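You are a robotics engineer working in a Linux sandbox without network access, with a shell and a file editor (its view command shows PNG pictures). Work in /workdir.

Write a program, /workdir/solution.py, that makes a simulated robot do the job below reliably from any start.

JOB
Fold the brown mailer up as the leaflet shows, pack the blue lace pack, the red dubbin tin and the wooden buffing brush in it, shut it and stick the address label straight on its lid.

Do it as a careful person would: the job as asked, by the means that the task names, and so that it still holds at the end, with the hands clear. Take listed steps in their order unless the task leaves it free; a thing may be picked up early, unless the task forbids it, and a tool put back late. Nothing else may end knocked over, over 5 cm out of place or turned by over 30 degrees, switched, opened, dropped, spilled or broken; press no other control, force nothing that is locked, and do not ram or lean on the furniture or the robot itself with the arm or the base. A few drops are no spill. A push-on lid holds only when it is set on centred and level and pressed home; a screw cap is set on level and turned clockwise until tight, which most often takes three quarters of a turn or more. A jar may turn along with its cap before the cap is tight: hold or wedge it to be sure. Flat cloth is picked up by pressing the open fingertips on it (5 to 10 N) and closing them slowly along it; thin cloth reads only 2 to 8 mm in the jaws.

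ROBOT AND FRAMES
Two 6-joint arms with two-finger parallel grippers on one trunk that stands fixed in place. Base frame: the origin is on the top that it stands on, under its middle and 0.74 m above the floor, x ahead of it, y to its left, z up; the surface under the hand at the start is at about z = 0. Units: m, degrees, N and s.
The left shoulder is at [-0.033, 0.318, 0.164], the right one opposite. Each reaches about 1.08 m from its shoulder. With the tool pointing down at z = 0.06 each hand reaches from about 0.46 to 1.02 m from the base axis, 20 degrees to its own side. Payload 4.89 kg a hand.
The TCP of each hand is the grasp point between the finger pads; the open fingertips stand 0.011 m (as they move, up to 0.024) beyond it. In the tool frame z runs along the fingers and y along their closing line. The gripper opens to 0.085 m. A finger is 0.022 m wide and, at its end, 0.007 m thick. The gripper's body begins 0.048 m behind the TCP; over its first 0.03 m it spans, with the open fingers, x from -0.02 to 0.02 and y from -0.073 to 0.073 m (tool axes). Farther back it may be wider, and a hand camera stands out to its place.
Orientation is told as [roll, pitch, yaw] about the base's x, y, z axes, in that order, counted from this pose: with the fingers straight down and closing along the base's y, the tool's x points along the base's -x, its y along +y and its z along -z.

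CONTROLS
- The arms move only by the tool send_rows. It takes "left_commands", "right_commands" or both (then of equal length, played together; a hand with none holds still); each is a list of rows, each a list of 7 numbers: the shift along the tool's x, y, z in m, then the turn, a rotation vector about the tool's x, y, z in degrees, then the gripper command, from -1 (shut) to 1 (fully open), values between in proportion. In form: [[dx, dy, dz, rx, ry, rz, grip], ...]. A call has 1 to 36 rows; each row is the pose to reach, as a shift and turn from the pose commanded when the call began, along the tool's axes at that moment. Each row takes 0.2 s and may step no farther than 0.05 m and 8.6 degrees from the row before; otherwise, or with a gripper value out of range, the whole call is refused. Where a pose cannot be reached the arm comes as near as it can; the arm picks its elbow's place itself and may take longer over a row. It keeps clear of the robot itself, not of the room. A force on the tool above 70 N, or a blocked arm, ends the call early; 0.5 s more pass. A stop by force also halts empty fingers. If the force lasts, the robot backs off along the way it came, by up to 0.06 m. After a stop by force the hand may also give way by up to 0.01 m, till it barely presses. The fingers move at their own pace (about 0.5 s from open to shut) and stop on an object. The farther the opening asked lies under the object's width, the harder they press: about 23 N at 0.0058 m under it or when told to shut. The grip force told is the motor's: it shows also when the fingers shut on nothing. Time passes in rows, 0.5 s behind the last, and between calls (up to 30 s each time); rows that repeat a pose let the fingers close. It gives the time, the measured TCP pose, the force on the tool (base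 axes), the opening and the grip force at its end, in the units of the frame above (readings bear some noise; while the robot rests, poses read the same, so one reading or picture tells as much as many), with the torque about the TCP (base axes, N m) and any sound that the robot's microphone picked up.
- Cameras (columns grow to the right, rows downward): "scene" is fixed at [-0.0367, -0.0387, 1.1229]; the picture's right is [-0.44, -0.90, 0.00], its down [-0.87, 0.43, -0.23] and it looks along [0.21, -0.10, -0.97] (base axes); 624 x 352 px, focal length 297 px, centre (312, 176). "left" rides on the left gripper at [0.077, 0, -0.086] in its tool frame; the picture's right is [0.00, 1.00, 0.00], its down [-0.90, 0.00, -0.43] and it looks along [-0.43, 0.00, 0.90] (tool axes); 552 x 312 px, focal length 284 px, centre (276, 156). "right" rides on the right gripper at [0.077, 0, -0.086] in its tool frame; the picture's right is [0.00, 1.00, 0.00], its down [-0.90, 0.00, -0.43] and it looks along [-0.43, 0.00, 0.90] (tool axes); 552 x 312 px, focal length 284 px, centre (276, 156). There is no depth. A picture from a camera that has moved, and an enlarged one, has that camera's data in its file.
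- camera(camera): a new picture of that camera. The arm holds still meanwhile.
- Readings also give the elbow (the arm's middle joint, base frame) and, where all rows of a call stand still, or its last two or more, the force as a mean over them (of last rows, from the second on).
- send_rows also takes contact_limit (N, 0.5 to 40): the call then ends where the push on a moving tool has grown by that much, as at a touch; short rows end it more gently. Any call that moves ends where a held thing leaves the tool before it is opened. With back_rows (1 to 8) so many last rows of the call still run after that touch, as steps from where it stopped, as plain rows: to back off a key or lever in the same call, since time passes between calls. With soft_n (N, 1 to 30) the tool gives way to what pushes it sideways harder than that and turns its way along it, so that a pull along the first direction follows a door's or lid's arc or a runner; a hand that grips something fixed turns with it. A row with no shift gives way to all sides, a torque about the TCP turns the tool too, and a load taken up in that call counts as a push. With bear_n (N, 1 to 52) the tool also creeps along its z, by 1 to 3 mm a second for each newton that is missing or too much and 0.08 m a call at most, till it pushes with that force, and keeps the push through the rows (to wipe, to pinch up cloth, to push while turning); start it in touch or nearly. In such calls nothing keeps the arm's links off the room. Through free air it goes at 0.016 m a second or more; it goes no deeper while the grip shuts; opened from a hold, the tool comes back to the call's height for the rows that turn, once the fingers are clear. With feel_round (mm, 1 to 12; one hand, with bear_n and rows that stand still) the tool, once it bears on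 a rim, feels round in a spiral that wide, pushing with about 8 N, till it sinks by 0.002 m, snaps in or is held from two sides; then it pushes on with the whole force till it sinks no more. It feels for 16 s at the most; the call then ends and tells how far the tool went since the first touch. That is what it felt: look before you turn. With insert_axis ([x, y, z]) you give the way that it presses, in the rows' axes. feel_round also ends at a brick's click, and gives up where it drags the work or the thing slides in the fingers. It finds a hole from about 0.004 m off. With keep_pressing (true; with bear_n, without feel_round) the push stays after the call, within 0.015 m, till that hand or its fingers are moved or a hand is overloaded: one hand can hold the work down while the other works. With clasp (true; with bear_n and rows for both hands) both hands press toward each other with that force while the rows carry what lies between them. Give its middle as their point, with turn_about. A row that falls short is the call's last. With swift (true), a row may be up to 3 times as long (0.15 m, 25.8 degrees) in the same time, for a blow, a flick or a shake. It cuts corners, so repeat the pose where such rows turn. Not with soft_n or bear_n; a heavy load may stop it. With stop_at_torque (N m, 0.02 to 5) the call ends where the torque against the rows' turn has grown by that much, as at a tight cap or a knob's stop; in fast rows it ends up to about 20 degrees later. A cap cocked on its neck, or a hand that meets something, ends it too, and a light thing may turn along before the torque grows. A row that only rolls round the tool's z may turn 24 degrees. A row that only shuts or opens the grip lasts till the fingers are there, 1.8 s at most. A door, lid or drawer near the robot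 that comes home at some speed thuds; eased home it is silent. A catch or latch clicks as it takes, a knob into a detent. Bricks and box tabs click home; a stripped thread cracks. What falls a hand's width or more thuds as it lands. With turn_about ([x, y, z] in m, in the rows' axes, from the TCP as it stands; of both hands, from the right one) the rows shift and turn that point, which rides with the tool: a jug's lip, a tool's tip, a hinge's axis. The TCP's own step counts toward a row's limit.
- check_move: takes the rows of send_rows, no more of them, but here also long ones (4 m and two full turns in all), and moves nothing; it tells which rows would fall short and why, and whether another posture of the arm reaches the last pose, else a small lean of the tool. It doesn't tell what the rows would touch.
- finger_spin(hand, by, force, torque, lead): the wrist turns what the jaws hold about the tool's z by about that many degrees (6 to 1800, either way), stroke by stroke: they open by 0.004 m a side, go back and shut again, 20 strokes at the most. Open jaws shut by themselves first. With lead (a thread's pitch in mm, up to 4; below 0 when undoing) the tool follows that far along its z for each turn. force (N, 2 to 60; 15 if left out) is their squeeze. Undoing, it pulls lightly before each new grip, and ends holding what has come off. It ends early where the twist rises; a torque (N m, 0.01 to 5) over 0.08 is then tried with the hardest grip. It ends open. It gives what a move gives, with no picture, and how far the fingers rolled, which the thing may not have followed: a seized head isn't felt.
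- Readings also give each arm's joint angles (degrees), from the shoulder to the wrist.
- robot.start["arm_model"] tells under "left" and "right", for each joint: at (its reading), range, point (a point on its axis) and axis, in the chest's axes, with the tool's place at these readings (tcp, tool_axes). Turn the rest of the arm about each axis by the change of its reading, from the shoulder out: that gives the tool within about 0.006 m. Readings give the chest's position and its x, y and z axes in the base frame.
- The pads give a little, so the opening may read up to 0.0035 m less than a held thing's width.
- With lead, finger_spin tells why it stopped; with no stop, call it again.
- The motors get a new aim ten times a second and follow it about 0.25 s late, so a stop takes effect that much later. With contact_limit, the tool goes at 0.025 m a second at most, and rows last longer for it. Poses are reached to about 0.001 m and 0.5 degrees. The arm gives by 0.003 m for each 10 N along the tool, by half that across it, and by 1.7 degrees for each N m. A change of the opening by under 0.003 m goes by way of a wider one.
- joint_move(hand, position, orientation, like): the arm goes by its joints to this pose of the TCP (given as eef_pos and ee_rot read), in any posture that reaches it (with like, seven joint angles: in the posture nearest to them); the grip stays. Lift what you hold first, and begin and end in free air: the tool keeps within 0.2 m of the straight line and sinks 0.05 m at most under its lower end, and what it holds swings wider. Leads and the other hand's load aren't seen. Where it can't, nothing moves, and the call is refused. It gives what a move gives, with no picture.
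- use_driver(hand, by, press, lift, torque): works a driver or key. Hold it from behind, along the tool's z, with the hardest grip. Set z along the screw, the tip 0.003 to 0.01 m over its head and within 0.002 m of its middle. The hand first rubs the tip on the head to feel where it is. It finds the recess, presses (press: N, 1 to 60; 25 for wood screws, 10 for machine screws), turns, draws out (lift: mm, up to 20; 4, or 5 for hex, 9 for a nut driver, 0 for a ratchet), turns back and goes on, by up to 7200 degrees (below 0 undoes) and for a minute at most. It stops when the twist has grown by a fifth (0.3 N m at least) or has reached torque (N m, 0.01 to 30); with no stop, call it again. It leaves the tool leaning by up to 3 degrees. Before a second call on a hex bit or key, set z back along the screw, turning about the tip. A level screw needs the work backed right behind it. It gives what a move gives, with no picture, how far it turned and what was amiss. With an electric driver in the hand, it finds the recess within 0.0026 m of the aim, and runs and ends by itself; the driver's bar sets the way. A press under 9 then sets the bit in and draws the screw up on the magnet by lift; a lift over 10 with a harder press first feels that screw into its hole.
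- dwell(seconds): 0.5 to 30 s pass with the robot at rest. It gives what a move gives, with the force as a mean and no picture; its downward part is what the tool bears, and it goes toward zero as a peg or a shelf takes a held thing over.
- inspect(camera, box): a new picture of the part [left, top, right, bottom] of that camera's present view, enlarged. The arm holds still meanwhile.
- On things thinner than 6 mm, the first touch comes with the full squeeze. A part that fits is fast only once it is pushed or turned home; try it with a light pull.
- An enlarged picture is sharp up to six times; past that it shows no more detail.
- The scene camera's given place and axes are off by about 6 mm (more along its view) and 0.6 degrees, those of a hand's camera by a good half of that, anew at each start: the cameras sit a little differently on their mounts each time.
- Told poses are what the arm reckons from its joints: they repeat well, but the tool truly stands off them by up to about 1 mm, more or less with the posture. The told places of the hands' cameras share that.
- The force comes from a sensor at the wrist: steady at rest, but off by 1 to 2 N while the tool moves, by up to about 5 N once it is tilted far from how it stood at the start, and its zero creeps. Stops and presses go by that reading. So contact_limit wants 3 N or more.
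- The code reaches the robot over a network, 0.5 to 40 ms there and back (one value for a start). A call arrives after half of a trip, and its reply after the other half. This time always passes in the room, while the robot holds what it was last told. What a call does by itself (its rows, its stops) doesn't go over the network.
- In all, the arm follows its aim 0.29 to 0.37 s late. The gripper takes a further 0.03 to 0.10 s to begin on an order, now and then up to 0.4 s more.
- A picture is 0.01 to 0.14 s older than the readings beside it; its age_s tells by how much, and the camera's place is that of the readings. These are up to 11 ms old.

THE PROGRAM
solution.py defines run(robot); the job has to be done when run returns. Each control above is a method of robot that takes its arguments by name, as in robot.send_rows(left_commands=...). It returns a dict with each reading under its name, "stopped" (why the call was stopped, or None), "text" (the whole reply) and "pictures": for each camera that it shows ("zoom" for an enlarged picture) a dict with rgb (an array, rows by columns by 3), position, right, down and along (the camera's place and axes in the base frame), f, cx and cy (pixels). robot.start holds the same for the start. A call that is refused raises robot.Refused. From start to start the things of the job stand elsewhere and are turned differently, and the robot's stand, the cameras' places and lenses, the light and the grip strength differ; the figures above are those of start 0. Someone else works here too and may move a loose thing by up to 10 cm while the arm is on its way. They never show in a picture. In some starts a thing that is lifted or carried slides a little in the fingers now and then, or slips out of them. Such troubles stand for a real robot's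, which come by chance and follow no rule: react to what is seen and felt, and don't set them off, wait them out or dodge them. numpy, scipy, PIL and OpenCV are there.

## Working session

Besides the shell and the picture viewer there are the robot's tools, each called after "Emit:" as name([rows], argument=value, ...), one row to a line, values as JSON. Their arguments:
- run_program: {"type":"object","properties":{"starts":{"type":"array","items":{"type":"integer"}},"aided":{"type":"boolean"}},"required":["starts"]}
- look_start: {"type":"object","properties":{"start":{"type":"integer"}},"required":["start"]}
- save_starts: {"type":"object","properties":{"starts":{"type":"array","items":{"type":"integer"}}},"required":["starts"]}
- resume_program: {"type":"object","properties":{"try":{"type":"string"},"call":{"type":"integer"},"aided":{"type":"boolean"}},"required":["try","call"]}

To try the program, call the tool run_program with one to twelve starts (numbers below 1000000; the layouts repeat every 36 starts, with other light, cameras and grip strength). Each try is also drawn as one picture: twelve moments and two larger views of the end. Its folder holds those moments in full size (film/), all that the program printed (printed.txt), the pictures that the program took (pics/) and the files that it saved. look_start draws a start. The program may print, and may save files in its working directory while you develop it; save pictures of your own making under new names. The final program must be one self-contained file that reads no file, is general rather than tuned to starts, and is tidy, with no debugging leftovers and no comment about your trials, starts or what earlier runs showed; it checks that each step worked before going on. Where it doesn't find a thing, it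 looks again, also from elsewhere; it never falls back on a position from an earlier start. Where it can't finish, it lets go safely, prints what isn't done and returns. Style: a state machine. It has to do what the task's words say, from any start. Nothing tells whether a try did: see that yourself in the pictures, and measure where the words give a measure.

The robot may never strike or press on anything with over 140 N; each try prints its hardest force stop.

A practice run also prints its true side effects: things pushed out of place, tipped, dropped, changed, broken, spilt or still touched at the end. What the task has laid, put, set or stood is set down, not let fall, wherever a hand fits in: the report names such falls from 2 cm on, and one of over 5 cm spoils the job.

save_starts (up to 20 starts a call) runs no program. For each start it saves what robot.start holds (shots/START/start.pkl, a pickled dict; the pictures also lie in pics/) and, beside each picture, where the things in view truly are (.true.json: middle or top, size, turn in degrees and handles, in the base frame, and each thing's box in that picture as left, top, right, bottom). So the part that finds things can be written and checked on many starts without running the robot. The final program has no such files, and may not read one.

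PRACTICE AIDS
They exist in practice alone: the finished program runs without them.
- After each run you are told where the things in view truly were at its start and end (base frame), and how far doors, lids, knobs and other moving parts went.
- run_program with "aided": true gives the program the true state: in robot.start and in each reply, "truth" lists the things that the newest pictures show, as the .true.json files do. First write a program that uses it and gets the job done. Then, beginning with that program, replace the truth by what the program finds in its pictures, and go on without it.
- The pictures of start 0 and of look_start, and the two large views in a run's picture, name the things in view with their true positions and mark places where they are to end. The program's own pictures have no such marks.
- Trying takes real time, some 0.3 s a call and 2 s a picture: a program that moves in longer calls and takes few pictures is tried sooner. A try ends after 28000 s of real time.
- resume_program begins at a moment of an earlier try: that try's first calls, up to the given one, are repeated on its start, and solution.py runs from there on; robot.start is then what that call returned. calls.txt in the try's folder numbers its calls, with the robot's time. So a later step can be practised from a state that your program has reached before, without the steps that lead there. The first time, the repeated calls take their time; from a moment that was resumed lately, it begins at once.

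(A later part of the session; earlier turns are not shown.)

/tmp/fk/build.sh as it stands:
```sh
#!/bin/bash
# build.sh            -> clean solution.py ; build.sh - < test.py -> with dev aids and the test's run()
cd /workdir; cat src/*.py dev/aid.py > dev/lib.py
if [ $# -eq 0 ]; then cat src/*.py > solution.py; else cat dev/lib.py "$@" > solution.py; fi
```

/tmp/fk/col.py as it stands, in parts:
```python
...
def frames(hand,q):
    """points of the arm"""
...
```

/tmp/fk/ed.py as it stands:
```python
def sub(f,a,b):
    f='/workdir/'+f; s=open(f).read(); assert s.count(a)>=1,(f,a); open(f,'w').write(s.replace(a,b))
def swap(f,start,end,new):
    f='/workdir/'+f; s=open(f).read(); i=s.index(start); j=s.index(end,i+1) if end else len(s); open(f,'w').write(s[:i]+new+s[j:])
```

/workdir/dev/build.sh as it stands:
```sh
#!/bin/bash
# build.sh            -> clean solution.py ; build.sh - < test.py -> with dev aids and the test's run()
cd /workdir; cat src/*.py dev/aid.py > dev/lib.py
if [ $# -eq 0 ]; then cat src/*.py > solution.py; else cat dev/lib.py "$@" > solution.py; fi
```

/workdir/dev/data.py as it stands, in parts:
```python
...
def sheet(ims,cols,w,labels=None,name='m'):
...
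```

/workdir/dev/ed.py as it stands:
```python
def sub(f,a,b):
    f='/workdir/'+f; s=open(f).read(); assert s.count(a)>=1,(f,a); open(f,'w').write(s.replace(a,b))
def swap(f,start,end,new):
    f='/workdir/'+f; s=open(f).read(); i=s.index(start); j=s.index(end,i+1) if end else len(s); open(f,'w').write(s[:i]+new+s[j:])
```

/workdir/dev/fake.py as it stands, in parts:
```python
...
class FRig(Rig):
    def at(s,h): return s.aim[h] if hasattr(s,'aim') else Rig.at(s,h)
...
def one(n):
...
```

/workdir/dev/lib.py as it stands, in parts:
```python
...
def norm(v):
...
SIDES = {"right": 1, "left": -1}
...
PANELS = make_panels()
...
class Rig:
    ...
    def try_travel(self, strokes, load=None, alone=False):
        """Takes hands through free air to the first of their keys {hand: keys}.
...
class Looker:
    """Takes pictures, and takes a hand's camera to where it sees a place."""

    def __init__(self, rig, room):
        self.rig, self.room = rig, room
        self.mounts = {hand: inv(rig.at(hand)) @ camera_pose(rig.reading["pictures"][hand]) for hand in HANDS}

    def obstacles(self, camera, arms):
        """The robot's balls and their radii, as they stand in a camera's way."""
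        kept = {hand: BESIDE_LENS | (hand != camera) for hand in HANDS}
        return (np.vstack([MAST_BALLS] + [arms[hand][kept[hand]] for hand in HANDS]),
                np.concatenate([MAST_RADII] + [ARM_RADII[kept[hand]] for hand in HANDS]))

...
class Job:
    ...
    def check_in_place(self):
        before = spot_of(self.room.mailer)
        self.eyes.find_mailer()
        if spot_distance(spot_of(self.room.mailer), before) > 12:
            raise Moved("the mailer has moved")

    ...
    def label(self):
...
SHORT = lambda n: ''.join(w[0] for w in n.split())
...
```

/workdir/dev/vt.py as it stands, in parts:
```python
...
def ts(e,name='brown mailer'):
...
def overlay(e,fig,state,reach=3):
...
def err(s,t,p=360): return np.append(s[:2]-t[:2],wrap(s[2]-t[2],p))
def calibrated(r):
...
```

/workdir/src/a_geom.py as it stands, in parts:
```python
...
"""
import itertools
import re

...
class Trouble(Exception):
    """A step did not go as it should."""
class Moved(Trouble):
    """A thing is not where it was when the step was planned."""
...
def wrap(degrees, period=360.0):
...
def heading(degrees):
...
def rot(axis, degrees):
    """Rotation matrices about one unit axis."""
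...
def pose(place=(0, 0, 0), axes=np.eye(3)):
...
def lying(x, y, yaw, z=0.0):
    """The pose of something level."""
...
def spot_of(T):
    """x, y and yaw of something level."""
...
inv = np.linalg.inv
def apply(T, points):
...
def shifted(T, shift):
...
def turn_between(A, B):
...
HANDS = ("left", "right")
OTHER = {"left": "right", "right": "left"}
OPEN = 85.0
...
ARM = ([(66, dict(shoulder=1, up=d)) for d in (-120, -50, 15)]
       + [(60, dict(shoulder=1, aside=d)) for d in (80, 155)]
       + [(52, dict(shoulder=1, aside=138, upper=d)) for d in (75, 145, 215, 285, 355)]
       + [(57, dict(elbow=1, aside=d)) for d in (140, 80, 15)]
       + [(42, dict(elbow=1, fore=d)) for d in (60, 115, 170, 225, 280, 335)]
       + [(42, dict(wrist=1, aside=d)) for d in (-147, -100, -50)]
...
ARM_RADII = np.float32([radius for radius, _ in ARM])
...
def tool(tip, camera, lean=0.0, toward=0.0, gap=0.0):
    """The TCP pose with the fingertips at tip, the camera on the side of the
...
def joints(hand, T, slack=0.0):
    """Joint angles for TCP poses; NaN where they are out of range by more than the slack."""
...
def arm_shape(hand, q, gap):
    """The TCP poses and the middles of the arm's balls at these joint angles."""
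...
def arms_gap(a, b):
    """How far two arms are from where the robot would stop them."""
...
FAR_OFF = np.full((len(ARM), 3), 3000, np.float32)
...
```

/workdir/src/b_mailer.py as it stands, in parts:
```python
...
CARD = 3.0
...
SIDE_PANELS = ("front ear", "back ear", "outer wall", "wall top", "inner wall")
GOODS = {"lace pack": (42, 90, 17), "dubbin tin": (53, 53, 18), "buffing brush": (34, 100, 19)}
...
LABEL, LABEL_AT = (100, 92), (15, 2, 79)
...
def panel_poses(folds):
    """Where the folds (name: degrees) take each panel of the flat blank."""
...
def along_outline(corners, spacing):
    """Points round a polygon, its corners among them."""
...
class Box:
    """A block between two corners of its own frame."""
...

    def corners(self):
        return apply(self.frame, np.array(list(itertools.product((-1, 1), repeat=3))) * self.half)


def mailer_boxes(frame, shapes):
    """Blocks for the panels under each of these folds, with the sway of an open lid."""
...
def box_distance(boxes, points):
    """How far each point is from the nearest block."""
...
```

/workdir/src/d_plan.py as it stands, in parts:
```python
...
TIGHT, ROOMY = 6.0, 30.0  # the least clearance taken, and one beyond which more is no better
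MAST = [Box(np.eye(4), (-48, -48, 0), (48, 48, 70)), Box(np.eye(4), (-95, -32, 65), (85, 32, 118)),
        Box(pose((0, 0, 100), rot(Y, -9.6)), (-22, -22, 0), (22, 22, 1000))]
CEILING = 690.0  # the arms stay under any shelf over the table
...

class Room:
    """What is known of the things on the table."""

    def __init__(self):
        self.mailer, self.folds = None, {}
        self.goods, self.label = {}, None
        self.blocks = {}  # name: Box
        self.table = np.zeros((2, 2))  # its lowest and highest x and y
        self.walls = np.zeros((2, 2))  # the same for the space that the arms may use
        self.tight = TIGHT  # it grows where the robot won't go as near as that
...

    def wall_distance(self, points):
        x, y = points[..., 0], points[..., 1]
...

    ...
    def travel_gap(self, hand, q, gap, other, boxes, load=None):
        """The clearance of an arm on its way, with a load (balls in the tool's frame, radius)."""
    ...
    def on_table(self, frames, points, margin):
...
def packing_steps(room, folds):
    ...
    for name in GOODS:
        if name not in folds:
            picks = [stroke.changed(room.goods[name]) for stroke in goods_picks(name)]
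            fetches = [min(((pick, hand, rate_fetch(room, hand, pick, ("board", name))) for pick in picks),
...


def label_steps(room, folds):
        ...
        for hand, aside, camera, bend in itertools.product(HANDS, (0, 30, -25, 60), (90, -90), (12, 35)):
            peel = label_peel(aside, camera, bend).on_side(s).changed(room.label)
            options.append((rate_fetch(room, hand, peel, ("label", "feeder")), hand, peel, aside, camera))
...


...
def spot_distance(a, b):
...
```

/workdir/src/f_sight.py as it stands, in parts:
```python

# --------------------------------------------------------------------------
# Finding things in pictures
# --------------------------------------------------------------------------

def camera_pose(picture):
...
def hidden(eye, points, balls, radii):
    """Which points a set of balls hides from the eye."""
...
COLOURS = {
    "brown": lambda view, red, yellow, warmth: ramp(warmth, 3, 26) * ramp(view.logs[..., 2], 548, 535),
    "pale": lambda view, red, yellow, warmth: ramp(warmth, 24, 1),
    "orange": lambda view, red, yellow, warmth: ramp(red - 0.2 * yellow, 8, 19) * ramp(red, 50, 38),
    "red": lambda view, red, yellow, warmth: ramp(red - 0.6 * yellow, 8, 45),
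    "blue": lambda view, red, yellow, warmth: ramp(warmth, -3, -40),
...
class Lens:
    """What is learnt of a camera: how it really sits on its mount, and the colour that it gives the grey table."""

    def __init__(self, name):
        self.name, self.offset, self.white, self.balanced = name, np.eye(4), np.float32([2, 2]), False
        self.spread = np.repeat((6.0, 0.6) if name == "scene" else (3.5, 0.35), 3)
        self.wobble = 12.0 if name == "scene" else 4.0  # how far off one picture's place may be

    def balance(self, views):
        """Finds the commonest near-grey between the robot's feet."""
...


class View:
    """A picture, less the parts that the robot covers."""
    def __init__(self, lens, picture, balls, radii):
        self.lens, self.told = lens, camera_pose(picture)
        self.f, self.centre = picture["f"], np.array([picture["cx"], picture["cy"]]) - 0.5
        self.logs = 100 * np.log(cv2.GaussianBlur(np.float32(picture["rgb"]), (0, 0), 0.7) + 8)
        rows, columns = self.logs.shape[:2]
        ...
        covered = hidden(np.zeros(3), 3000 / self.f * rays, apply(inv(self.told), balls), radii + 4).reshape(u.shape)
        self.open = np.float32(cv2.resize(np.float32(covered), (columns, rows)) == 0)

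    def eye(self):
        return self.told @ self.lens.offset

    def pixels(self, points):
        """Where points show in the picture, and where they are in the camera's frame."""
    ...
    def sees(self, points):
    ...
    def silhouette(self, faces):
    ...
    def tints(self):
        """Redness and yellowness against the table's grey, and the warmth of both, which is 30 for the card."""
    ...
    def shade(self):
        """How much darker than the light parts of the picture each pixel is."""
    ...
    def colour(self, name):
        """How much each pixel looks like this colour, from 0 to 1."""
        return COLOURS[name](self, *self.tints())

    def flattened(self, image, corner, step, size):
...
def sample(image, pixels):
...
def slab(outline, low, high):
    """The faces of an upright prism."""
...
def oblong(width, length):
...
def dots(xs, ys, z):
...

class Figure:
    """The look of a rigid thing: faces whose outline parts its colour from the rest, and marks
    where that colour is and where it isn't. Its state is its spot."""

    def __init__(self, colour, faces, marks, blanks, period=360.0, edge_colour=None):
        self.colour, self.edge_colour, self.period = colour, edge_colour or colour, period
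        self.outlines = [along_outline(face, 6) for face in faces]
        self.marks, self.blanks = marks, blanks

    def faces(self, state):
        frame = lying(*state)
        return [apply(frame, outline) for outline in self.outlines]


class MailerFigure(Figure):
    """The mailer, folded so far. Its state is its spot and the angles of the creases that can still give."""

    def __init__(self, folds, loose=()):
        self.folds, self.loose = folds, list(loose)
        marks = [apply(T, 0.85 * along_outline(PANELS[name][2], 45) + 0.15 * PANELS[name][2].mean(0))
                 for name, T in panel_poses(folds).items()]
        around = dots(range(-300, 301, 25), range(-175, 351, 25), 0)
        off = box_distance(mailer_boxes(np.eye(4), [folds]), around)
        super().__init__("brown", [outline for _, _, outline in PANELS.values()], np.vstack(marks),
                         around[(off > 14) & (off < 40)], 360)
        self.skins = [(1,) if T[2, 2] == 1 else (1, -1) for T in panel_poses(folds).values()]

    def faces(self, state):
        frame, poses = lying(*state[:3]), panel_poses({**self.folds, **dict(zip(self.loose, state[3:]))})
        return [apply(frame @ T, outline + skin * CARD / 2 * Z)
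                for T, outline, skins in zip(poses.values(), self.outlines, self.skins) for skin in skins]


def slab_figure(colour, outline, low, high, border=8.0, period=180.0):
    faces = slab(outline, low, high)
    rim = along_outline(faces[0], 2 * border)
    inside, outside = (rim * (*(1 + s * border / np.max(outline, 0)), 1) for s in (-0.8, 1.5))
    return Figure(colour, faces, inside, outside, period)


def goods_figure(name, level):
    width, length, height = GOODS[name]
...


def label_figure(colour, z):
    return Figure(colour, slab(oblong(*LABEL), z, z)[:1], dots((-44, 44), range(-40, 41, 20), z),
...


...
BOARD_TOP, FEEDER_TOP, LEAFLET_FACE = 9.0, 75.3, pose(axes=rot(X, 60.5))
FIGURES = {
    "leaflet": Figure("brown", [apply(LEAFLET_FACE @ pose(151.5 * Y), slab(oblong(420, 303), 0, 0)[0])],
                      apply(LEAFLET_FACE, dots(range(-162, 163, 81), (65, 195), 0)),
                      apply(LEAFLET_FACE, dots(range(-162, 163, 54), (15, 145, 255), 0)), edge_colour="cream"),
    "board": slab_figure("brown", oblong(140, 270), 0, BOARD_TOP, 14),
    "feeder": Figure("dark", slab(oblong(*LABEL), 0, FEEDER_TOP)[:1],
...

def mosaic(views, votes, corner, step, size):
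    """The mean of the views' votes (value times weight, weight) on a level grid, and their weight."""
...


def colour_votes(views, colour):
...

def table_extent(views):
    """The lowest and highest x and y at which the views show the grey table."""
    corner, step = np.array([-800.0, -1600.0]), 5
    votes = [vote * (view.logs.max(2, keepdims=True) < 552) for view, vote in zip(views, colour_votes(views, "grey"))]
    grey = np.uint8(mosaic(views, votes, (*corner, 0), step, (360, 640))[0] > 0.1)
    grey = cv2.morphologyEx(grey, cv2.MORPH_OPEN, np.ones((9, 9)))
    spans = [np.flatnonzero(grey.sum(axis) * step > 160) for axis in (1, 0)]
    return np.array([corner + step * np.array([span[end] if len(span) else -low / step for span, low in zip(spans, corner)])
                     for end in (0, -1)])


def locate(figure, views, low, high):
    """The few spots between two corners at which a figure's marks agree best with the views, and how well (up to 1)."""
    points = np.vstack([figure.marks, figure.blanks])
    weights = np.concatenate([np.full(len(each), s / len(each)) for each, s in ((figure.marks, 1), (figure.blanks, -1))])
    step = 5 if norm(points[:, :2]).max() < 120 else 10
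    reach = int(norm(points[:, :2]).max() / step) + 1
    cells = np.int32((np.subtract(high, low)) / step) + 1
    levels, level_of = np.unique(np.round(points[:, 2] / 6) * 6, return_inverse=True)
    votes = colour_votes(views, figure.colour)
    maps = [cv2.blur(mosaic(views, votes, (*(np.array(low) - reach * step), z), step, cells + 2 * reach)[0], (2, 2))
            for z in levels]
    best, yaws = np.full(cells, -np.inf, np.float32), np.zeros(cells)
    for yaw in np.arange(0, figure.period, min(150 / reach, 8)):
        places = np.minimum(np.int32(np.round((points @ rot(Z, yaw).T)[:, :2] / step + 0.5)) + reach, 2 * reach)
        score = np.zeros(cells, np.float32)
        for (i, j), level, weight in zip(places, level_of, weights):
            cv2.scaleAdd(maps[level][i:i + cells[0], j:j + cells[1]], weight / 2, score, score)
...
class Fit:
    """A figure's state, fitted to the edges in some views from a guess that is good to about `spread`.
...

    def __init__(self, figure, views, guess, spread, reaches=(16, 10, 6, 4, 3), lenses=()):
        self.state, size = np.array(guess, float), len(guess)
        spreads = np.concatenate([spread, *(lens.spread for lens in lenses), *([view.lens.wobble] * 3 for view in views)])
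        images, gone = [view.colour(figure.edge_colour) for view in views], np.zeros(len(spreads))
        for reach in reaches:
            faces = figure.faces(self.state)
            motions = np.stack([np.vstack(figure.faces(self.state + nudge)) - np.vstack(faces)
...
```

```bash
cd /workdir/dev && cat > /tmp/e.py <<'E'
from ed import *
f='src/f_sight.py'
sub(f,'''    def __init__(self, folds, loose=()):
        self.folds, self.loose = folds, list(loose)
''','''    def __init__(self, folds):
        self.folds, self.loose = folds, loose_creases(folds)
''')
sub(f,'''class MailerFigure''','''def loose_creases(folds):
    """The creases that are off the table and not locked yet, and how far they may stray."""
    loose = {}
    for wall, ear in (("front wall", "front ear"), ("back wall", "back ear")):
        if wall in folds:
            loose[wall] = 14
            loose.update({f"{side} {ear}": 18 for side in SIDES if f"{side} inner wall" not in folds})
    if "lid" in folds:
        return {"front wall": 4, "back wall": 2, "lid": 8}
    if "back wall" in folds:
        loose.update({"lid": 5, "tuck flap": 8, "right lid wing": 10, "left lid wing": 10})
    return loose


class MailerFigure''')
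E
PYTHONPATH=. python /tmp/e.py; ./build.sh; cat > vm.py <<'E'
from vt import *
import sys
rng=np.random.default_rng(0); ims=[]; lab=[]
for r in sys.argv[1:]:
    L,lens,f,S=calibrated('071_start'+r); seen={}; was={}; E=[]
    for call,G in itertools.groupby([e for e in L if 'find_mailer' in e['tag'] or e['tag']=='over'],lambda e:(e['tag'],tuple(np.round(e['at']['left'][:3,3]/3)),tuple(np.round(e['at']['right'][:3,3]/3)))):
        G=list(G); e=G[-1]; folds={k:v for k,v in e['folds'].items() if k in PANELS}
        if not any('brown mailer' in g['fresh'] for g in G): continue
        if folds!=was: seen.update({k:v for k,v in folds.items() if was.get(k)!=v})
        new=folds!=was; was=folds
        fig=MailerFigure(seen); t=time.time()
        g=Fit(fig,[x['v'] for x in G],[*(ts(e)+rng.normal(size=3)*(4,4,1.5)),*[seen.get(k,0) for k in fig.loose]],[8,8,3,*fig.loose.values()],(24,16,10,6,4,3))
        seen.update(zip(fig.loose,g.state[3:])); d=err(g.state,ts(e)); E.append(np.abs(d))
        da={SHORT(k):round(seen[k]-e['true'][k]['now']) for k in fig.loose if any(k in x['fresh'] for x in G) and abs(seen[k]-e['true'][k]['now'])>4}
        if norm(d*(1,1,2.5))>3.5 or g.share<.6 or da:
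            print(r,e['i'],''.join(x['cam'][0] for x in G),len(folds),'N'*new,d,'e',g.error[:3],'%.2f'%g.share,g.counts,da,'t%.1f'%(time.time()-t))
            if norm(d*(1,1,2.5))>5 or g.share<.5:
                for x in G: ims.append(cv2.resize(overlay(x,fig,g.state),(1104,624))); lab.append('%s %d'%(r,x['i']))
    print(r,len(E),np.median(E,0),np.percentile(E,90,axis=0))
if ims: sheet(ims[:15],3,520,lab)
E
python vm.py 9 10 27
```

```text
9 39 lr 1  [4.5 2.7 0. ] e [2.1 1.4 0.4] 0.71 [136  32] {} t0.1
9 41 lr 1  [6.4 2.7 0.3] e [2.  1.4 0.4] 0.68 [137  14] {'fw': -4} t0.1
9 45 r 2  [ 4.7 -2.7 -0.7] e [3.  2.6 0.5] 0.91 [64] {} t0.1
9 51 lr 2  [ 3.4 -1.1 -0. ] e [2.8 1.8 0.8] 0.80 [ 0 41] {} t0.1
9 54 lrs 2 N [-0.6  3.1  0.3] e [0.8 1.3 0.1] 0.59 [271  60 293] {'fw': 17} t0.2
9 56 lr 2  [0.7 0.1 0.2] e [0.7 0.9 0.2] 0.76 [ 66 144] {'l': 4} t0.1
9 58 lr 2  [ 3.  -3.2  0.4] e [1.3 2.  0.3] 0.61 [ 36 123] {'fw': -20} t0.1
9 66 lrs 7  [ 1.2  1.4 -0.1] e [0.5 0.5 0.1] 0.80 [263  85 243] {'l': 4} t0.2
9 68 lr 7  [ 1.5  0.9 -0.5] e [0.7 0.7 0.2] 1.00 [162  51] {'l': 4} t0.1
9 70 lr 7  [ 0.8  0.3 -0.3] e [0.7 0.8 0.3] 0.97 [92 61] {'l': 5} t0.1
9 81 ls 12  [1.3 1.3 0.4] e [0.6 0.7 0.2] 0.86 [ 90 213] {'l': -4} t0.1
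9 83 ls 12  [1.3 0.9 0.3] e [0.6 0.7 0.2] 0.86 [ 88 219] {'l': -4} t0.1
9 86 ls 12  [1.9 1.1 0.1] e [0.6 0.6 0.2] 0.75 [163 205] {'bw': 4, 'l': -5} t0.1
9 88 ls 12  [1.8 0.7 0.2] e [0.6 0.6 0.2] 0.77 [153 203] {'bw': 5, 'l': -5} t0.2
9 45 [0.9 1.  0.1] [3.  2.6 0.4]
10 28 r 0  [ 3.2 -1.7 -0.8] e [2.  1.8 0.7] 0.88 [43] {} t0.1
10 49 lrs 1 N [ 0.2  1.  -0.3] e [0.6 0.9 0.1] 0.89 [ 15  69 131] {'rfe': 12} t0.2
10 63 lr 2  [-0.2  3.4 -0.4] e [3.4 1.  0.9] 0.85 [41  0] {} t0.1
10 66 lrs 2 N [ 1.3 -1.1 -0.1] e [0.5 1.2 0.1] 0.78 [ 55 274 227] {'bw': -4} t0.1
10 67 r 2  [-0.1  1.2 -0.3] e [2.9 1.  0.8] 0.75 [44] {'bw': -4} t0.0
10 69 rs 2  [-1.7  2.  -0.2] e [0.9 0.9 0.3] 0.88 [ 48 197] {'fw': -4, 'bw': 5} t0.1
10 73 ls 2  [-0.2  1.9 -0.6] e [0.7 0.8 0.2] 0.86 [ 37 350] {'bw': 6, 'l': -12} t0.1
10 74 r 2  [ 0.6 -2.3 -0.3] e [1.5 2.3 0.5] 0.90 [62] {'bw': 6, 'l': -12} t0.1
10 76 rs 2  [-0.7 -1.   0.1] e [0.7 1.1 0.2] 0.96 [ 43 293] {'bw': 5, 'l': -12} t0.1
10 78 lr 2  [ 0.3  2.6 -0.1] e [0.8 1.9 0.2] 0.81 [162  50] {'l': -6} t0.1
10 80 lr 2  [1.2 6.6 0.1] e [1.  2.6 0.2] 0.84 [127   7] {} t0.1
10 86 ls 4  [-0.1 -2.2  0.2] e [1.  1.6 0.3] 0.79 [19 87] {'l': -5} t0.1
10 87 l 4  [-2.1 -1.5  0.4] e [2.9 1.1 0.8] 0.81 [43] {'l': -5} t0.1
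10 95 ls 4  [ 3.8 -2.2  0.4] e [0.9 0.9 0.2] 0.88 [ 45 170] {} t0.1
10 98 ls 4  [ 2.6 -2.   0.3] e [0.9 0.9 0.2] 0.83 [ 42 367] {'bw': -5} t0.1
10 99 l 4  [ 3.4  0.9 -0.4] e [1.7 2.5 0.8] 0.79 [43] {'bw': -5} t0.1
10 101 ls 4  [ 2.3 -2.6  0.7] e [1.  0.8 0.2] 0.84 [ 42 436] {} t0.1
10 102 l 4  [ 2.9 -0.7 -0.1] e [4.3 2.5 0.6] 0.60 [57] {} t0.1
10 111 lrs 7 N [ 0.6 -1.1 -0.2] e [0.5 0.7 0.2] 0.99 [ 47  55 155] {'bw': -9, 'l': 12} t0.1
10 113 lr 7  [-0.3 -1.2 -0.5] e [0.7 0.8 0.2] 0.78 [132  61] {'bw': -5, 'l': 5} t0.1
10 118 lr 7  [ 1.2 -0.  -0.2] e [0.6 0.7 0.2] 0.99 [146  93] {'l': 4} t0.1
10 173 ls 16  [ 1.4 -0.6  0.1] e [0.6 0.6 0.2] 1.00 [122 275] {'l': -6} t0.1
10 176 lrs 16  [ 0.7 -0.3  0.4] e [0.5 0.5 0.2] 0.99 [ 88 110 206] {'l': -4} t0.1
10 78 [0.7 1.  0.3] [2.5 2.2 0.5]
27 40 lrs 1 N [ 1.5  0.5 -0.4] e [0.6 1.1 0.1] 0.98 [ 10  68 127] {'rfe': 12} t0.1
27 54 lr 2  [-0.2  4.7 -0.1] e [3.3 1.  0.8] 0.86 [42  0] {} t0.0
27 58 l 2  [-0.6  3.5  0. ] e [1.8 4.8 0.6] 1.00 [34] {} t0.0
27 67 lrs 7 N [ 0.2 -0.1  0.3] e [0.5 0.7 0.2] 0.93 [ 70  64 247] {'bw': -7, 'l': 9} t0.1
27 68 r 7  [-0.5 -0.2  0.1] e [0.9 2.6 0.3] 0.93 [58] {'bw': -7, 'l': 9} t0.0
27 70 rs 7  [-0.7  3.3 -0.4] e [0.7 1.2 0.2] 0.98 [ 60 192] {'bw': -6, 'l': 8} t0.1
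27 72 lr 7  [-1.2  7.8 -0.3] e [0.7 2.2 0.2] 0.97 [ 67 149] {'l': 10} t0.1
27 74 lr 7  [-1.   2.6 -0. ] e [0.8 2.6 0.3] 0.99 [15 71] {'bw': -5} t0.1
27 117 lr 13  [-0.1  2.1  0.2] e [0.7 1.  0.3] 0.97 [ 10 138] {'l': 5} t0.1
27 131 ls 16  [ 1.9  0.8 -0.1] e [0.6 0.6 0.2] 0.99 [132 381] {'l': -6} t0.1
27 134 lrs 16  [0.6 1.2 0.2] e [0.6 0.5 0.2] 0.98 [123 111 280] {'l': -6} t0.1
27 54 [0.6 1.3 0.2] [1.4 2.5 0.5]
```

```bash
cd /workdir/dev && cat > ../src/g_eyes.py <<'E'


# --------------------------------------------------------------------------
# Looking
# --------------------------------------------------------------------------

MAST_BALLS = np.vstack([apply(MAST[2].frame, np.linspace(-500, 500, 41)[:, None] * Z),
                        [(0, 0, 25), (-55, 0, 90), (0, 0, 90), (55, 0, 90)]])
MAST_RADII = np.array([24] * 41 + [54, 44, 38, 38])
BESIDE_LENS = np.array([place.get("x", 0) <= 0 for _, place in ARM])
ROUND_A_FOOT = ((120, 200), (400, 250), (330, 680), (50, 800), (-200, 280))


def patch(x, y, radius):
    return np.array([(x, y, 0) + radius * share * heading(way) for way in range(0, 360, 45) for share in (0.4, 1)])


class Looker:
    """Takes pictures, and takes a hand's camera to where it sees a place."""

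    def __init__(self, rig, room):
        self.rig, self.room, pictures = rig, room, rig.reading["pictures"]
        self.lenses = {name: Lens(name, picture) for name, picture in pictures.items()}
        self.mounts = {name: inv(self.carrier(name)) @ camera_pose(picture) for name, picture in pictures.items()}
        self.moment, self.newest = rig.reading, {name: self.view_of(name, pictures[name]) for name in pictures}

    def carrier(self, camera):
        return self.rig.at(camera) if camera in HANDS else np.eye(4)

    def obstacles(self, camera, **arms):
        """The robot's balls and their radii, as they stand in a camera's way."""
        arms = {**{hand: self.rig.balls(hand) for hand in HANDS}, **arms}
        kept = {hand: BESIDE_LENS | (hand != camera) for hand in HANDS}
        return (np.vstack([MAST_BALLS] + [arms[hand][kept[hand]] for hand in HANDS]),
                np.concatenate([MAST_RADII] + [ARM_RADII[kept[hand]] for hand in HANDS]))

    def view_of(self, camera, picture):
        return View(self.lenses[camera], picture, *self.obstacles(camera))

    def view(self, camera):
        """What a camera sees now."""
        if self.moment is not self.rig.reading:
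            self.moment, self.newest = self.rig.reading, {}
        if camera not in self.newest:
            self.newest[camera] = self.view_of(camera, self.rig.robot.camera(camera=camera)["pictures"][camera])
        return self.newest[camera]

    def share_seen(self, camera, carrier, points, **arms):
        eye = carrier @ self.mounts[camera]
        framed = self.lenses[camera].frames(apply(inv(eye), points))
        return np.mean(framed & ~hidden(eye[:3, 3], points, *self.obstacles(camera, **arms)))

    def views_of(self, points, cameras=("scene", *HANDS)):
        """Views by the cameras that see some of the points from where they are."""
        return [self.view(camera) for camera in cameras if self.share_seen(camera, self.carrier(camera), points) > 0.08]

    def look_at(self, points, distance, hands=HANDS, unlike=(), past=()):
        """Takes a free hand's camera to a clear view of the points that is unlike the given views
        and goes past the blocks `past`. Returns a list with that view, or an empty one."""
        rig, middle, options = self.rig, points.mean(0), []
        aims = list(itertools.product(range(0, 360, 20), (-25, -12, 0, 15), (1, 0.8, 1.25)))
        for hand in (hand for hand in hands if hand not in rig.loads):
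            poses = np.array([tool((0, 0, 0), camera, lean, camera) for camera, lean, _ in aims])
            eyes = poses @ self.mounts[hand]
            poses = shifted(poses, middle - eyes[:, :3, 3] - distance * np.array(aims)[:, 2:] * eyes[:, :3, 2])
            q = joints(hand, poses)
            reached = np.flatnonzero(np.isfinite(q).all(1))
            for k in reached[self.room.travel_gap(hand, q[reached], OPEN, FAR_OFF, self.room.card()) > 20]:
                balls, eye, (_, lean, share) = arm_shape(hand, q[k], OPEN)[1], poses[k] @ self.mounts[hand], aims[k]
                cost = 2 * abs(lean + 15) + 300 * abs(share - 1) + np.abs(q[k] - rig.angles(hand)).max() / 2
                cost += 150 * (arms_gap(balls, rig.balls(OTHER[hand])) < TIGHT)
                cost -= 600 * self.share_seen(hand, poses[k], points, **{hand: balls})
                cost += 600 * np.mean(box_distance(past, np.linspace(points, eye[:3, 3], 20)[2:]).min(0) < 8)
                cost += sum(5 * max(80 - norm(turn_between(eye, view.told)), 0) for view in unlike)
                options.append((cost, hand, poses[k]))
        for _, hand, T in sorted(options, key=lambda option: option[0])[:12:3]:
            if rig.try_travel({hand: [(T, OPEN)]}):
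                return [self.view(hand)]
        return []


def best_match(figure, views, low, high, guess, spread):
    """The best fit of a figure anywhere between two corners, or None."""
    fits = [(Fit(figure, views, [*spot, *guess[3:]], spread), score)
            for spot, score in (locate(figure, views, low, high) if views else []) if score > 0.25]
    fits = [(fit.share + score, fit) for fit, score in fits if fit.share > figure.least_share]
    return max(fits, key=lambda pair: pair[0])[1] if fits else None


class Eyes(Looker):
    """Keeps what is known of the room up to date."""

    def survey(self):
        """Looks all round the robot, with the hands high and only over what has been seen to be table."""
        room, views = self.room, list(self.newest.values())
        balls, radii = self.obstacles("scene")
        low = balls[:, 2] < CEILING
        taken = np.vstack([balls[low, :2] + s * (radii[low, None] + 12) for s in (1, -1)])
        room.headroom = 280.0
        looks = [(hand, patch(x, s * y, 150)) for hand, s in zip(HANDS, (1, -1)) for x, y in ROUND_A_FOOT]
        for hand, points in looks:
            self.find_bounds(views, taken)
            if room.on_table(np.eye(4), points.mean(0)[None], -300):
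                views += self.look_at(points, 520, [hand])
        views.append(self.view("scene"))
        self.find_bounds(views, taken)
        spots = {name: self.discover(name, figure, views) for name, figure in FIGURES.items()}
        for name, spot in spots.items():
            room.put(name, spot)
        room.headroom = 0.0
        self.find_bounds(views, taken)
        self.calibrate(views)
        self.find_bounds(views, taken)
        close = [view for view in views if view.lens.name in HANDS]
        for name, spot in spots.items():
            if name != "mailer":
                room.put(name, Fit(FIGURES[name], close, spot, ROUGH).state)
        known = [face for name, spot in spots.items() for face in FIGURES[name].faces(spot)]
        room.blocks.update(clutter(close, room.table, known + [box.corners() for box in room.blocks.values()]))

    def find_bounds(self, views, taken):
        """The arms may use the space over the table, that which they took at first,
        and that on the side which the leaflet faces, where one stands to read it."""
        room = self.room
        for lens in self.lenses.values():
            lens.balance([view for view in views if view.lens is lens])
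        room.table = table_extent([view for view in views if view.lens.balanced])
        free = np.vstack([taken, room.table + [[-25], [25]]])
        leaflet = best_match(FIGURES["leaflet"], views, *room.table, np.zeros(3), ROUGH)
        if leaflet:
            free = np.vstack([free, 1000 * np.round(heading(leaflet.state[2] - 90)[:2])])
        room.walls = np.array([free.min(0), free.max(0)])

    def discover(self, name, figure, views):
        """A thing's spot, from the views so far or else from new ones."""
        fit = best_match(figure, views, *self.room.table, np.zeros(3), ROUGH)
        fit = fit or best_match(figure, [view for view in views if view.lens.name in HANDS], *self.room.table,
                                np.zeros(3), ROUGH)
        return (fit or self.find(name, figure, locate(figure, views, *self.room.table)[0][0], ROUGH, 10)).state

    def calibrate(self, survey):
        """Learns how the cameras sit on their mounts, from views of the flat blank."""
        room, figure, lenses = self.room, FIGURES["mailer"], list(self.lenses.values())
        for _ in range(3):
            views = []
            for hand, distance in itertools.product(HANDS, (380, 260, 320)):
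                own = [view for view in views if view.lens.name == hand]
                views += self.look_at(apply(room.mailer, patch(0, 60, 170)), distance, [hand], own)
            views.append(self.view("scene"))
            fit = self.find("mailer", figure, spot_of(room.mailer), ROUGH, 10)
            stayed = spot_distance(fit.state, spot_of(room.mailer)) < 15
            room.put("mailer", fit.state)
            if stayed:
                break
            survey = []
        for reaches in ((25, 16, 10), (8, 6, 4, 3)):
            fit = Fit(figure, survey + views, fit.state, ROUGH, reaches, lenses)
            for lens in lenses:
                own = [view.lens is lens for view in survey + views]
                lens.wobble = 0.7 if (fit.counts * fit.shares)[own].sum() > 100 else lens.wobble
        room.put("mailer", fit.state)

    def find(self, name, figure, guess, spread, precision, past=()):
        """Fits a figure near a guess to within `precision`. Where the cameras don't show it well enough from
        where they are, a hand goes to look: there, from other sides, and then all over the table."""
        state, distance = np.array(guess, float), 190 + 0.7 * norm(figure.marks - figure.marks.mean(0)).max()
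        (x0, y0), (x1, y1) = self.room.table
        elsewhere = dots(np.linspace(x0 + 150, x1 - 150, 3), np.arange(y0 + 150, y1, 340), 0)
        elsewhere = sorted(elsewhere, key=lambda place: -norm(place[:2] - state[:2]))
        views, looked, misses = self.views_of(apply(lying(*state[:3]), figure.marks)), [], 0
        while True:
            fit = Fit(figure, views, state, spread) if views else None
            if not (fit and fit.is_sure()):
                fit = best_match(figure, views, state[:2] - 250, state[:2] + 250, state, spread) if looked else None
            if fit and (fit.doubt() < precision or len(looked) > 2):
                return fit
            state, misses = fit.state if fit else state, misses + (fit is None)
            if fit or misses < 4:
                new = self.look_at(apply(lying(*state[:3]), figure.marks), distance + 150 * (misses > 1 and not fit),
                                   unlike=looked, past=past)
                if fit and not new:
                    return fit
                views, looked = (views if fit else looked[-1:]) + new, looked + new
            elif elsewhere:
                state[:2] = elsewhere.pop()[:2]
                views = looked = self.look_at(patch(*state[:2], 150), 500, past=past)
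            else:
                raise Lost(f"the {name} is nowhere to be seen")

    def find_thing(self, name, precision):
        """Finds the feeder, the board or one of the goods again. Returns how far it has moved."""
        room, before = self.room, spot_of(self.room.frames[name])
        spot, figure = before, None
        while figure is not self.figure_at(name, spot):
            figure = self.figure_at(name, spot)
            spot = self.find(name, figure, spot, ROUGH, precision, room.card()).state
            spot[2] = before[2] + wrap(spot[2] - before[2], figure.period)
            if norm(spot[:2] - room.frames[name][:2, 3]) < 8:
                break
            room.put(name, spot)
        room.put(name, spot)
        return spot_distance(spot, before)

    def figure_at(self, name, spot):
        return goods_figure(name, self.room.level_at(spot)) if name in GOODS else FIGURES[name]

    def mailer_guess(self, folds, angles):
        """The mailer's figure, its state as last seen and how far that may be off."""
        figure = MailerFigure(angles, folds)
        return (figure, np.array([*spot_of(self.room.mailer), *(angles.get(name, 0) for name in figure.loose)]),
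                np.array([8, 8, 3, *figure.loose.values()]))

    def adopt(self, fit):
        self.room.put("mailer", fit.state)
        self.room.angles = fit.figure.angles_at(fit.state)

    def find_mailer(self, precision=2.2):
        self.adopt(self.find("mailer", *self.mailer_guess(self.room.folds, self.room.angles), precision))

    def check_mailer(self, **held):
        """Makes sure, without moving, that the mailer is where it was, if with some creases held at other angles."""
        figure, guess, spread = self.mailer_guess(self.room.folds, {**self.room.angles, **held})
        marks = apply(self.room.mailer, figure.marks)
        for cameras in (HANDS, ("scene", *HANDS)):
            views = self.views_of(marks, cameras)
            fit = Fit(figure, views, guess, spread / 4, (12, 8, 5, 3)) if views else None
            if fit and fit.is_sure() and fit.doubt() < 2.2:
                break
        if fit and fit.counts.sum() > 25:
            if fit.share < 0.45 or spot_distance(fit.state[:3], guess[:3]) > 9:
                raise Moved("the mailer has moved")
            self.room.put("mailer", fit.state)

    def measure_folds(self, result):
        """Finds how far the creases have gone toward a step's result. Returns whether they look as it has them."""
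        room, fits = self.room, []
        change = {name: angle for name, angle in result.items() if name in PANELS}
        guesses = [self.mailer_guess({**room.folds, **change}, {**room.angles, **change})]
        for share in (0.5, 0):
            partly = {name: share * angle + (1 - share) * room.angles.get(name, 0) for name, angle in change.items()}
            guesses.append(self.mailer_guess(room.folds, {**room.angles, **partly}))
        telling = np.vstack([apply(room.mailer @ panel_poses(figure.angles)[name], PANELS[name][2])
                             for figure, _, _ in guesses for name in change])
        views, looked = self.views_of(apply(room.mailer, guesses[0][0].marks)), []
        for attempt in range(3):
            if attempt:
                looked += self.look_at(telling, 360, unlike=looked)
            if views + looked:
                fits = [Fit(figure, views + looked, guess, spread) for figure, guess, spread in guesses]
                if fits[0].is_sure() and fits[0].lead_over(fits[2]) > 250 and fits[0].lead_over(fits[1]) > -250:
                    break
        if not fits:
            raise Trouble("no camera gets a view of the mailer")
        best = max(fits, key=lambda fit: fit.lead_over(fits[0]) + 250 * (fit is fits[0]))
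        self.adopt(best)
        return best is fits[0]

    def check_feeder(self, hand):
        """Makes sure, from beside it, that the feeder is where it was."""
        spot = spot_of(self.room.frames["feeder"])
        fit = Fit(FEEDER_BODY, [self.view(hand)], spot, (2, 2, 1), (10, 6, 4))
        if fit.counts.sum() > 20 and fit.share < 0.2:
            raise Moved("the feeder has moved")

    def find_stuck_label(self):
        """The label's spot on the lid, in the mailer's frame, or None."""
        place, views = self.room.mailer @ pose((*LABEL_AT[:2], 0)), []
        for _ in range(2):
            views += self.look_at(apply(place, STUCK_LABEL.blanks), 260, unlike=views)
            fit = best_match(STUCK_LABEL, views, place[:2, 3] - 70, place[:2, 3] + 70, np.zeros(3), ROUGH)
            if fit:
                self.find_mailer()
                x, y, yaw = spot_of(inv(self.room.mailer) @ lying(*fit.state))
                return x, y, wrap(yaw, 180)
        return None
E
cat > /tmp/e.py <<'E'
from ed import *
f='src/f_sight.py'
sub('src/a_geom.py','''

# --------------------------------------------------------------------------
# Poses''','''

class Lost(Trouble):
    """A thing is not found anywhere."""


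# --------------------------------------------------------------------------
# Poses''')
sub('src/a_geom.py','import itertools\n','import functools\nimport itertools\n')
swap(f,'    def __init__(self, name):\n        self.name, self.offset','        self.spread','''    def __init__(self, name, picture):
        self.name, self.offset, self.white, self.balanced = name, np.eye(4), np.float32([2, 2]), False
        self.f, self.centre = picture["f"], np.array([picture["cx"], picture["cy"]]) - 0.5
''')
sub(f,'''    def balance(''','''    def frames(self, local):
        """Which points, given in the camera's frame, are inside its picture."""
        return (self.f * np.abs(local[:, :2]) < self.centre * local[:, 2:]).all(1)

    def balance(''')
sub(f,'''        self.f, self.centre = picture["f"], np.array([picture["cx"], picture["cy"]]) - 0.5
        self.logs''','''        self.f, self.centre, self.colours = lens.f, lens.centre, {}
        self.logs''')
sub(f,'''(columns, rows)) == 0)
''','''(columns, rows)) == 0)
        if lens.name == "scene":  # dark housings stand close before it
            self.open *= 1 - cv2.dilate(cv2.erode(np.uint8(self.shade() > 50), np.ones((31, 31))), np.ones((41, 41)))
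''')
sub(f,'''        return COLOURS[name](self, *self.tints())
''','''        white, image = self.colours.get(name, (None, None))
        if white is not self.lens.white:
            white, image = self.colours[name] = self.lens.white, COLOURS[name](self, *self.tints())
        return image
''')
swap(f,'class Figure:','def slab_figure','''class Figure:
    """The look of a rigid thing: faces whose outline parts its colour from the rest, and marks and
    blanks where that colour is and where it isn't. Its state is its spot."""

    def __init__(self, colour, faces, marks, blanks, period=360.0, edge_colour=None):
        self.colour, self.edge_colour, self.period = colour, edge_colour or colour, period
        self.outlines = [along_outline(face, 6) for face in faces]
        self.marks, self.blanks = marks, blanks
        self.least_share = 0.36 if edge_colour else 0.55

    def faces(self, state):
        frame = lying(*state)
        return [apply(frame, outline) for outline in self.outlines]


class MailerFigure(Figure):
    """The mailer with its creases at these angles. Its state is its spot and the angles
    of the creases that are off the table and not locked by the folds made so far."""

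    def __init__(self, angles, folds):
        self.angles, self.loose, poses = angles, {}, panel_poses(angles)
        locked = [f"{side} {name}" for side in SIDES if f"{side} inner wall" in folds for name in SIDE_PANELS]
        for name, (parent, _, _) in PANELS.items():
            if (name in angles or parent in self.loose) and name not in locked:
                self.loose[name] = 14 if name in angles and name != "lid" else 10
        if "lid" in folds:
            self.loose = {"front wall": 4, "back wall": 2, "lid": 6}
        marks = [apply(T, 0.85 * along_outline(PANELS[name][2], 45) + 0.15 * PANELS[name][2].mean(0))
                 for name, T in poses.items()]
        around = dots(range(-300, 301, 25), range(-175, 351, 25), 0)
        off = box_distance(mailer_boxes(np.eye(4), [angles]), around)
        super().__init__("brown", [outline for _, _, outline in PANELS.values()], np.vstack(marks),
                         around[(off > 14) & (off < 40)])
        self.skins = [(1,) if T[2, 2] == 1 else (1, -1) for T in poses.values()]

    def angles_at(self, state):
        return {**self.angles, **dict(zip(self.loose, state[3:]))}

    def faces(self, state):
        frame, poses = lying(*state[:3]), panel_poses(self.angles_at(state))
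        return [apply(frame @ T, outline + skin * CARD / 2 * Z)
                for T, outline, skins in zip(poses.values(), self.outlines, self.skins) for skin in skins]


''')
sub(f,'def goods_figure','@functools.cache\ndef goods_figure')
swap(f,'def label_figure','    "leaflet": Figure','''FIGURES = {
    "mailer": MailerFigure({}, {}),
''')
swap(f,'}\nBLOCKS','def mosaic','''    **{name: goods_figure(name, BOARD_TOP) for name in GOODS},
}
FEEDER_BODY = Figure("dark", slab(np.add(oblong(120, 110), (0, 40)), 0, FEEDER_TOP), FIGURES["feeder"].marks, None)
STUCK_LABEL = slab_figure("pale", oblong(*LABEL), LABEL_AT[2], LABEL_AT[2], 5)
ROUGH = np.array([10.0, 10.0, 6.0])  # how far off a spot may be before it is fitted


''')
sub(f,'''    faces = slab(outline, low, high)
''','''    faces = slab(outline, low, high)[:1 if low == high else None]
''')
swap(f,'def table_extent','def locate','''def table_extent(views):
    """The lowest and highest x and y at which the views show the grey table, or the robot stands on it."""
    corner, step, extent = np.array([-800.0, -1600.0]), 5, np.array([(-20.0, -490.0), (130.0, 490.0)])
    if views:
        votes = [vote * (view.logs.max(2, keepdims=True) < 552) for view, vote in zip(views, colour_votes(views, "grey"))]
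        grey = np.uint8(mosaic(views, votes, (*corner, 0), step, (360, 640))[0] > 0.1)
        grey = cv2.morphologyEx(grey, cv2.MORPH_OPEN, np.ones((9, 9)))
        for axis in (0, 1):
            span = [*extent[:, axis], *(corner[axis] + step * np.flatnonzero(grey.sum(1 - axis) * step > 160))]
            extent[:, axis] = min(span), max(span)
    return extent


def clutter(views, table, known):
    """Blocks for the coloured things on the table that are none of those known, given as sets of points."""
    votes, step, blocks = colour_votes(views, "vivid"), 10, {}
    for view, vote in zip(views, votes):
        hulls = [points[cv2.convexHull(np.float32(view.pixels(points)[0]), returnPoints=False)[:, 0]] for points in known]
        vote *= 1 - cv2.dilate(view.silhouette(hulls), np.ones((7, 7)))[..., None]
    vivid = mosaic(views, votes, (*(table[0] + 20), 0), step, np.int32((table[1] - table[0] - 40) / step))[0] > 0.6
    for k, cells in enumerate(ndimage.find_objects(ndimage.label(ndimage.binary_opening(vivid, np.ones((4, 4))))[0])):
        low, high = (table[0] + 20 + step * np.array([getattr(cut, end) for cut in cells]) for end in ("start", "stop"))
        blocks[f"clutter {k}"] = Box(np.eye(4), (*(low - step), 0), (*high, 60))
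    return blocks


''')
sub(f,'reaches=(16, 10, 6, 4, 3), lenses=()):\n        self.state, size = np.array(guess, float), len(guess)','reaches=(24, 16, 10, 6, 4, 3), lenses=()):\n        self.figure, self.views, self.state, size = figure, views, np.array(guess, float), len(guess)')
sub(f,'''        for reach in reaches:
            faces''','''        self.size = norm(figure.marks[:, :2] - figure.marks[:, :2].mean(0)).max()
        for reach in np.minimum(reaches, 4 + self.size / 5):
            faces''')
sub(f,'self.size = norm','self.radius = norm'); sub(f,'4 + self.size / 5','4 + self.radius / 5')
s=open('/workdir/'+f).read()+'''
    def is_sure(self):
        """Whether both the outline and the colour are where they should be."""
        marks = apply(lying(*self.state[:3]), self.figure.marks)
        tones = np.concatenate([sample(view.colour(self.figure.colour), view.pixels(marks)[0][None])[0][view.sees(marks)]
                                for view in self.views])
        return self.share > self.figure.least_share and tones.sum() > 0.4 * len(tones)

    def doubt(self):
        """How far off its spot may still be."""
        return norm(self.error[:3] * (1, 1, min(self.radius, 150) / 60 * (self.figure.period > 1)))

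    def lead_over(self, other):
        """By how many pixels it agrees better with the views' colours than another fit does."""
        votes = colour_votes(self.views, self.figure.colour)
        mine, theirs = (fit.figure.faces(fit.state) for fit in (self, other))
        return sum((vote[..., 0] * (view.silhouette(mine) - view.silhouette(theirs))).sum()
                   for view, vote in zip(self.views, votes))
'''
open('/workdir/'+f,'w').write(s)

f='src/b_mailer.py'
sub(f,'''    def corners(self):''','''    def moved(self, frame):
        return Box(frame @ self.frame, -self.half, self.half)

    def corners(self):''')
f='src/d_plan.py'
swap(f,'\n\nclass Room:','    def wall_distance','''
# The feeder's frame is under the middle of its label, and the leaflet's under the middle of its lower edge.
BOARD_TOP, FEEDER_TOP, LEAFLET_FACE = 9.0, 75.3, pose(axes=rot(X, 60.5))
BLOCKS = {
    "leaflet": Box(LEAFLET_FACE, (-210, -80, -170), (210, 305, 0)),
    "board": Box(np.eye(4), (-70, -135, 0), (70, 135, 29)),
    "feeder": Box(np.eye(4), (-60, -16, 0), (60, 95, FEEDER_TOP)),
    "label": Box(np.eye(4), (-50, -47, -7), (50, 46, 1)),
    **{name: Box(np.eye(4), (-x / 2, -y / 2, 0), (x / 2, y / 2, z)) for name, (x, y, z) in GOODS.items()},
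}


class Room:
    """What is known of the things on the table."""

    def __init__(self):
        self.mailer = None
        self.folds, self.angles = {}, {}  # what the steps so far have done, and the creases' angles as last seen
        self.frames, self.blocks = {}, {}  # of the other things, by name
        self.table = np.zeros((2, 2))  # its lowest and highest x and y
        self.walls = np.zeros((2, 2))  # the same for the space that the arms may use
        self.tight = TIGHT  # it grows where the robot won't go as near as that
        self.headroom = 0.0  # the hands keep above this while the table is not known

    def put(self, name, spot):
        """Notes where a thing is."""
        if name == "mailer":
            self.mailer = lying(*spot[:3])
            return
        self.frames[name] = lying(*spot, self.level_at(spot) if name in GOODS else FEEDER_TOP * (name == "label"))
        self.blocks[name] = BLOCKS[name].moved(self.frames[name])
        if name == "feeder":
            self.put("label", spot)

    def level_at(self, spot):
        """The height of what a loose thing lies on here: the mailer's floor, the board or the table."""
        for frame, half, level in ((self.mailer, (95, 59), CARD), (self.frames["board"], (70, 135), BOARD_TOP)):
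            if (np.abs(apply(inv(frame), (*spot[:2], 0))[:2]) < half).all():
                return level
        return 0.0

    def card(self):
        shape = {**self.folds, **{name: angle for name, angle in self.angles.items()
                                  if abs(angle - self.folds.get(name, 0)) > 12}}
        return [] if self.mailer is None else mailer_boxes(self.mailer, [self.folds, shape])

''')
sub(f,'room.goods[name]','room.frames[name]'); sub(f,'room.label)','room.frames["label"])')
E
PYTHONPATH=. python /tmp/e.py; cat fake.py; cat mk_layouts.py
```

```text
import sys,pickle,time
import lib
from lib import *
from layouts import layout
class Fake:
    Refused=ValueError
    def __init__(s,n): s.start=pickle.load(open('/workdir/shots/%d/start.pkl'%n,'rb')); s.t=0
class FRig(Rig):
    def at(s,h): return s.aim[h] if hasattr(s,'aim') else Rig.at(s,h)
    def send(s,rows,**o):
        s.robot.t+=0.5+0.2*max(map(len,rows.values()))
        for h,k in rows.items():
            if k: s.aim[h],s.gap[h]=k[-1]
    def travel(s,*a,**k): s.last=a; Rig.travel(s,*a,**k)
    def dwell(s,t): s.robot.t+=t
    heard=property(lambda s:'click',lambda s,v:0)
    def press(s,h,on,f): s.move({h:[on]})
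    def force(s,h): s.f=getattr(s,'f',0)+2; return -s.f*s.room.mailer[:3,1]
class FEyes(TrueEyes):
    def find_mailer(s,*a,**k):
        if s.room.mailer is None: TrueEyes.find_mailer(s)
    verify=final=lambda *a:0
    survey=find_mailer
lib.Rig,lib.Eyes=FRig,FEyes
def one(n):
    T,edge=layout(n); TRUE.clear(); TRUE.update(T); R=Fake(n); j=Job(R); j.room.table,j.room.walls=edge; out='%d:'%n; t0=time.time()
    state=j.survey
    while state:
        name=state.__name__
        if name=='drag': out+=' %s%s%s'%(j.haul[0][0],'@' if 'push' in j.haul[1].legs else '_' if 'on' in j.haul[1].legs else '>',str(spot_of(j.haul[2][-1]).round().astype(int).tolist()).replace(' ','')[1:-1])
        if state in j.steps.values(): out+=' %s%s%d'%(name[:2].upper(),j.way.hand[0],rate_step(j.room,[j.way.step],j.room.mailer[None],TIGHT)[0][0])
        if j.itinerary and j.itinerary[0][0] is None: out+='?'
        try: state=state()
        except Trouble as e:
            import traceback
            out+=' FAIL %s %s'%(e,'/'.join(f.name for f in traceback.extract_tb(e.__traceback__)[1:5]))
            pickle.dump((j.room,j.rig.aim,j.rig.gap,getattr(j.rig,'last',None)),open('/tmp/fail%d.pkl'%n,'wb')); break
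    return out+' sim %.0f cpu %.0f'%(R.t,time.time()-t0)
if __name__=='__main__':
    from multiprocessing import Pool
    for o in Pool(2).imap(one,[int(a) for a in sys.argv[1:]] or range(36)): print(o,flush=True)
from layouts import layout
import json
K=('brown mailer','label feeder','goods board','mailer leaflet','blue lace pack','red dubbin tin','wooden buffing brush')
L=[({k:{a:T[k][a] for a in ('centre','yaw','guess') if a in T[k]} for k in K if k in T},[e.tolist() for e in E]) for T,E in map(layout,range(36))]
open('/workdir/dev/t_layouts.py','w').write('LAYOUTS='+json.dumps(L)+'\n')
```

```bash
cd /workdir && grep -rh "would fall short" runs/*/printed.txt runs/*/calls.txt | cut -c1-520 | awk 'NR%25==1' | head -8; grep -rh "short by" runs/07*/printed.txt runs/08*/printed.txt | cut -c1-400 | head -5; grep -rh "left the tool" runs/*/printed.txt runs/*/calls.txt | cut -c1-300 | head -3
```

```text
right hand would fall short: row 8, 9, 10, 11, 12 (row 8: the arm would meet the robot's body; short by 0.005 m and 0.0 degrees; no clear posture reaches the last pose from here) ['stopped', 'text', 'right hand would fall short', 'pictures'] 0.9249041080474854
the arm stopped: row 7 (row 7: joint 3 at its end (1 is at the shoulder); short by 0.008 m and 2.0 degrees)
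<run_path>.Trouble: the arm stopped: row 2 (row 2: joint 3 at its end (1 is at the shoulder); short by 0.026 m and 0.0 degrees)
FAIL #158 the arm stopped: row 16 (row 16: joint 6 at its end (1 is at the shoulder); short by 0.004 m and 1.0 degrees) side/play/move/send
FAIL #69 the arm stopped: row 25 (row 25: the arm would meet the other arm; short by 0.004 m and 0.0 degrees) front_wall/move/send
<run_path>.Trouble: the arm stopped: row 15 (row 15: the arm would meet the robot's body; short by 0.013 m and 5.0 degrees)
<run_path>.Trouble: the arm stopped: stopped in row 5 (left hand): the held thing left the tool; the commanded pose is now the measured one
```

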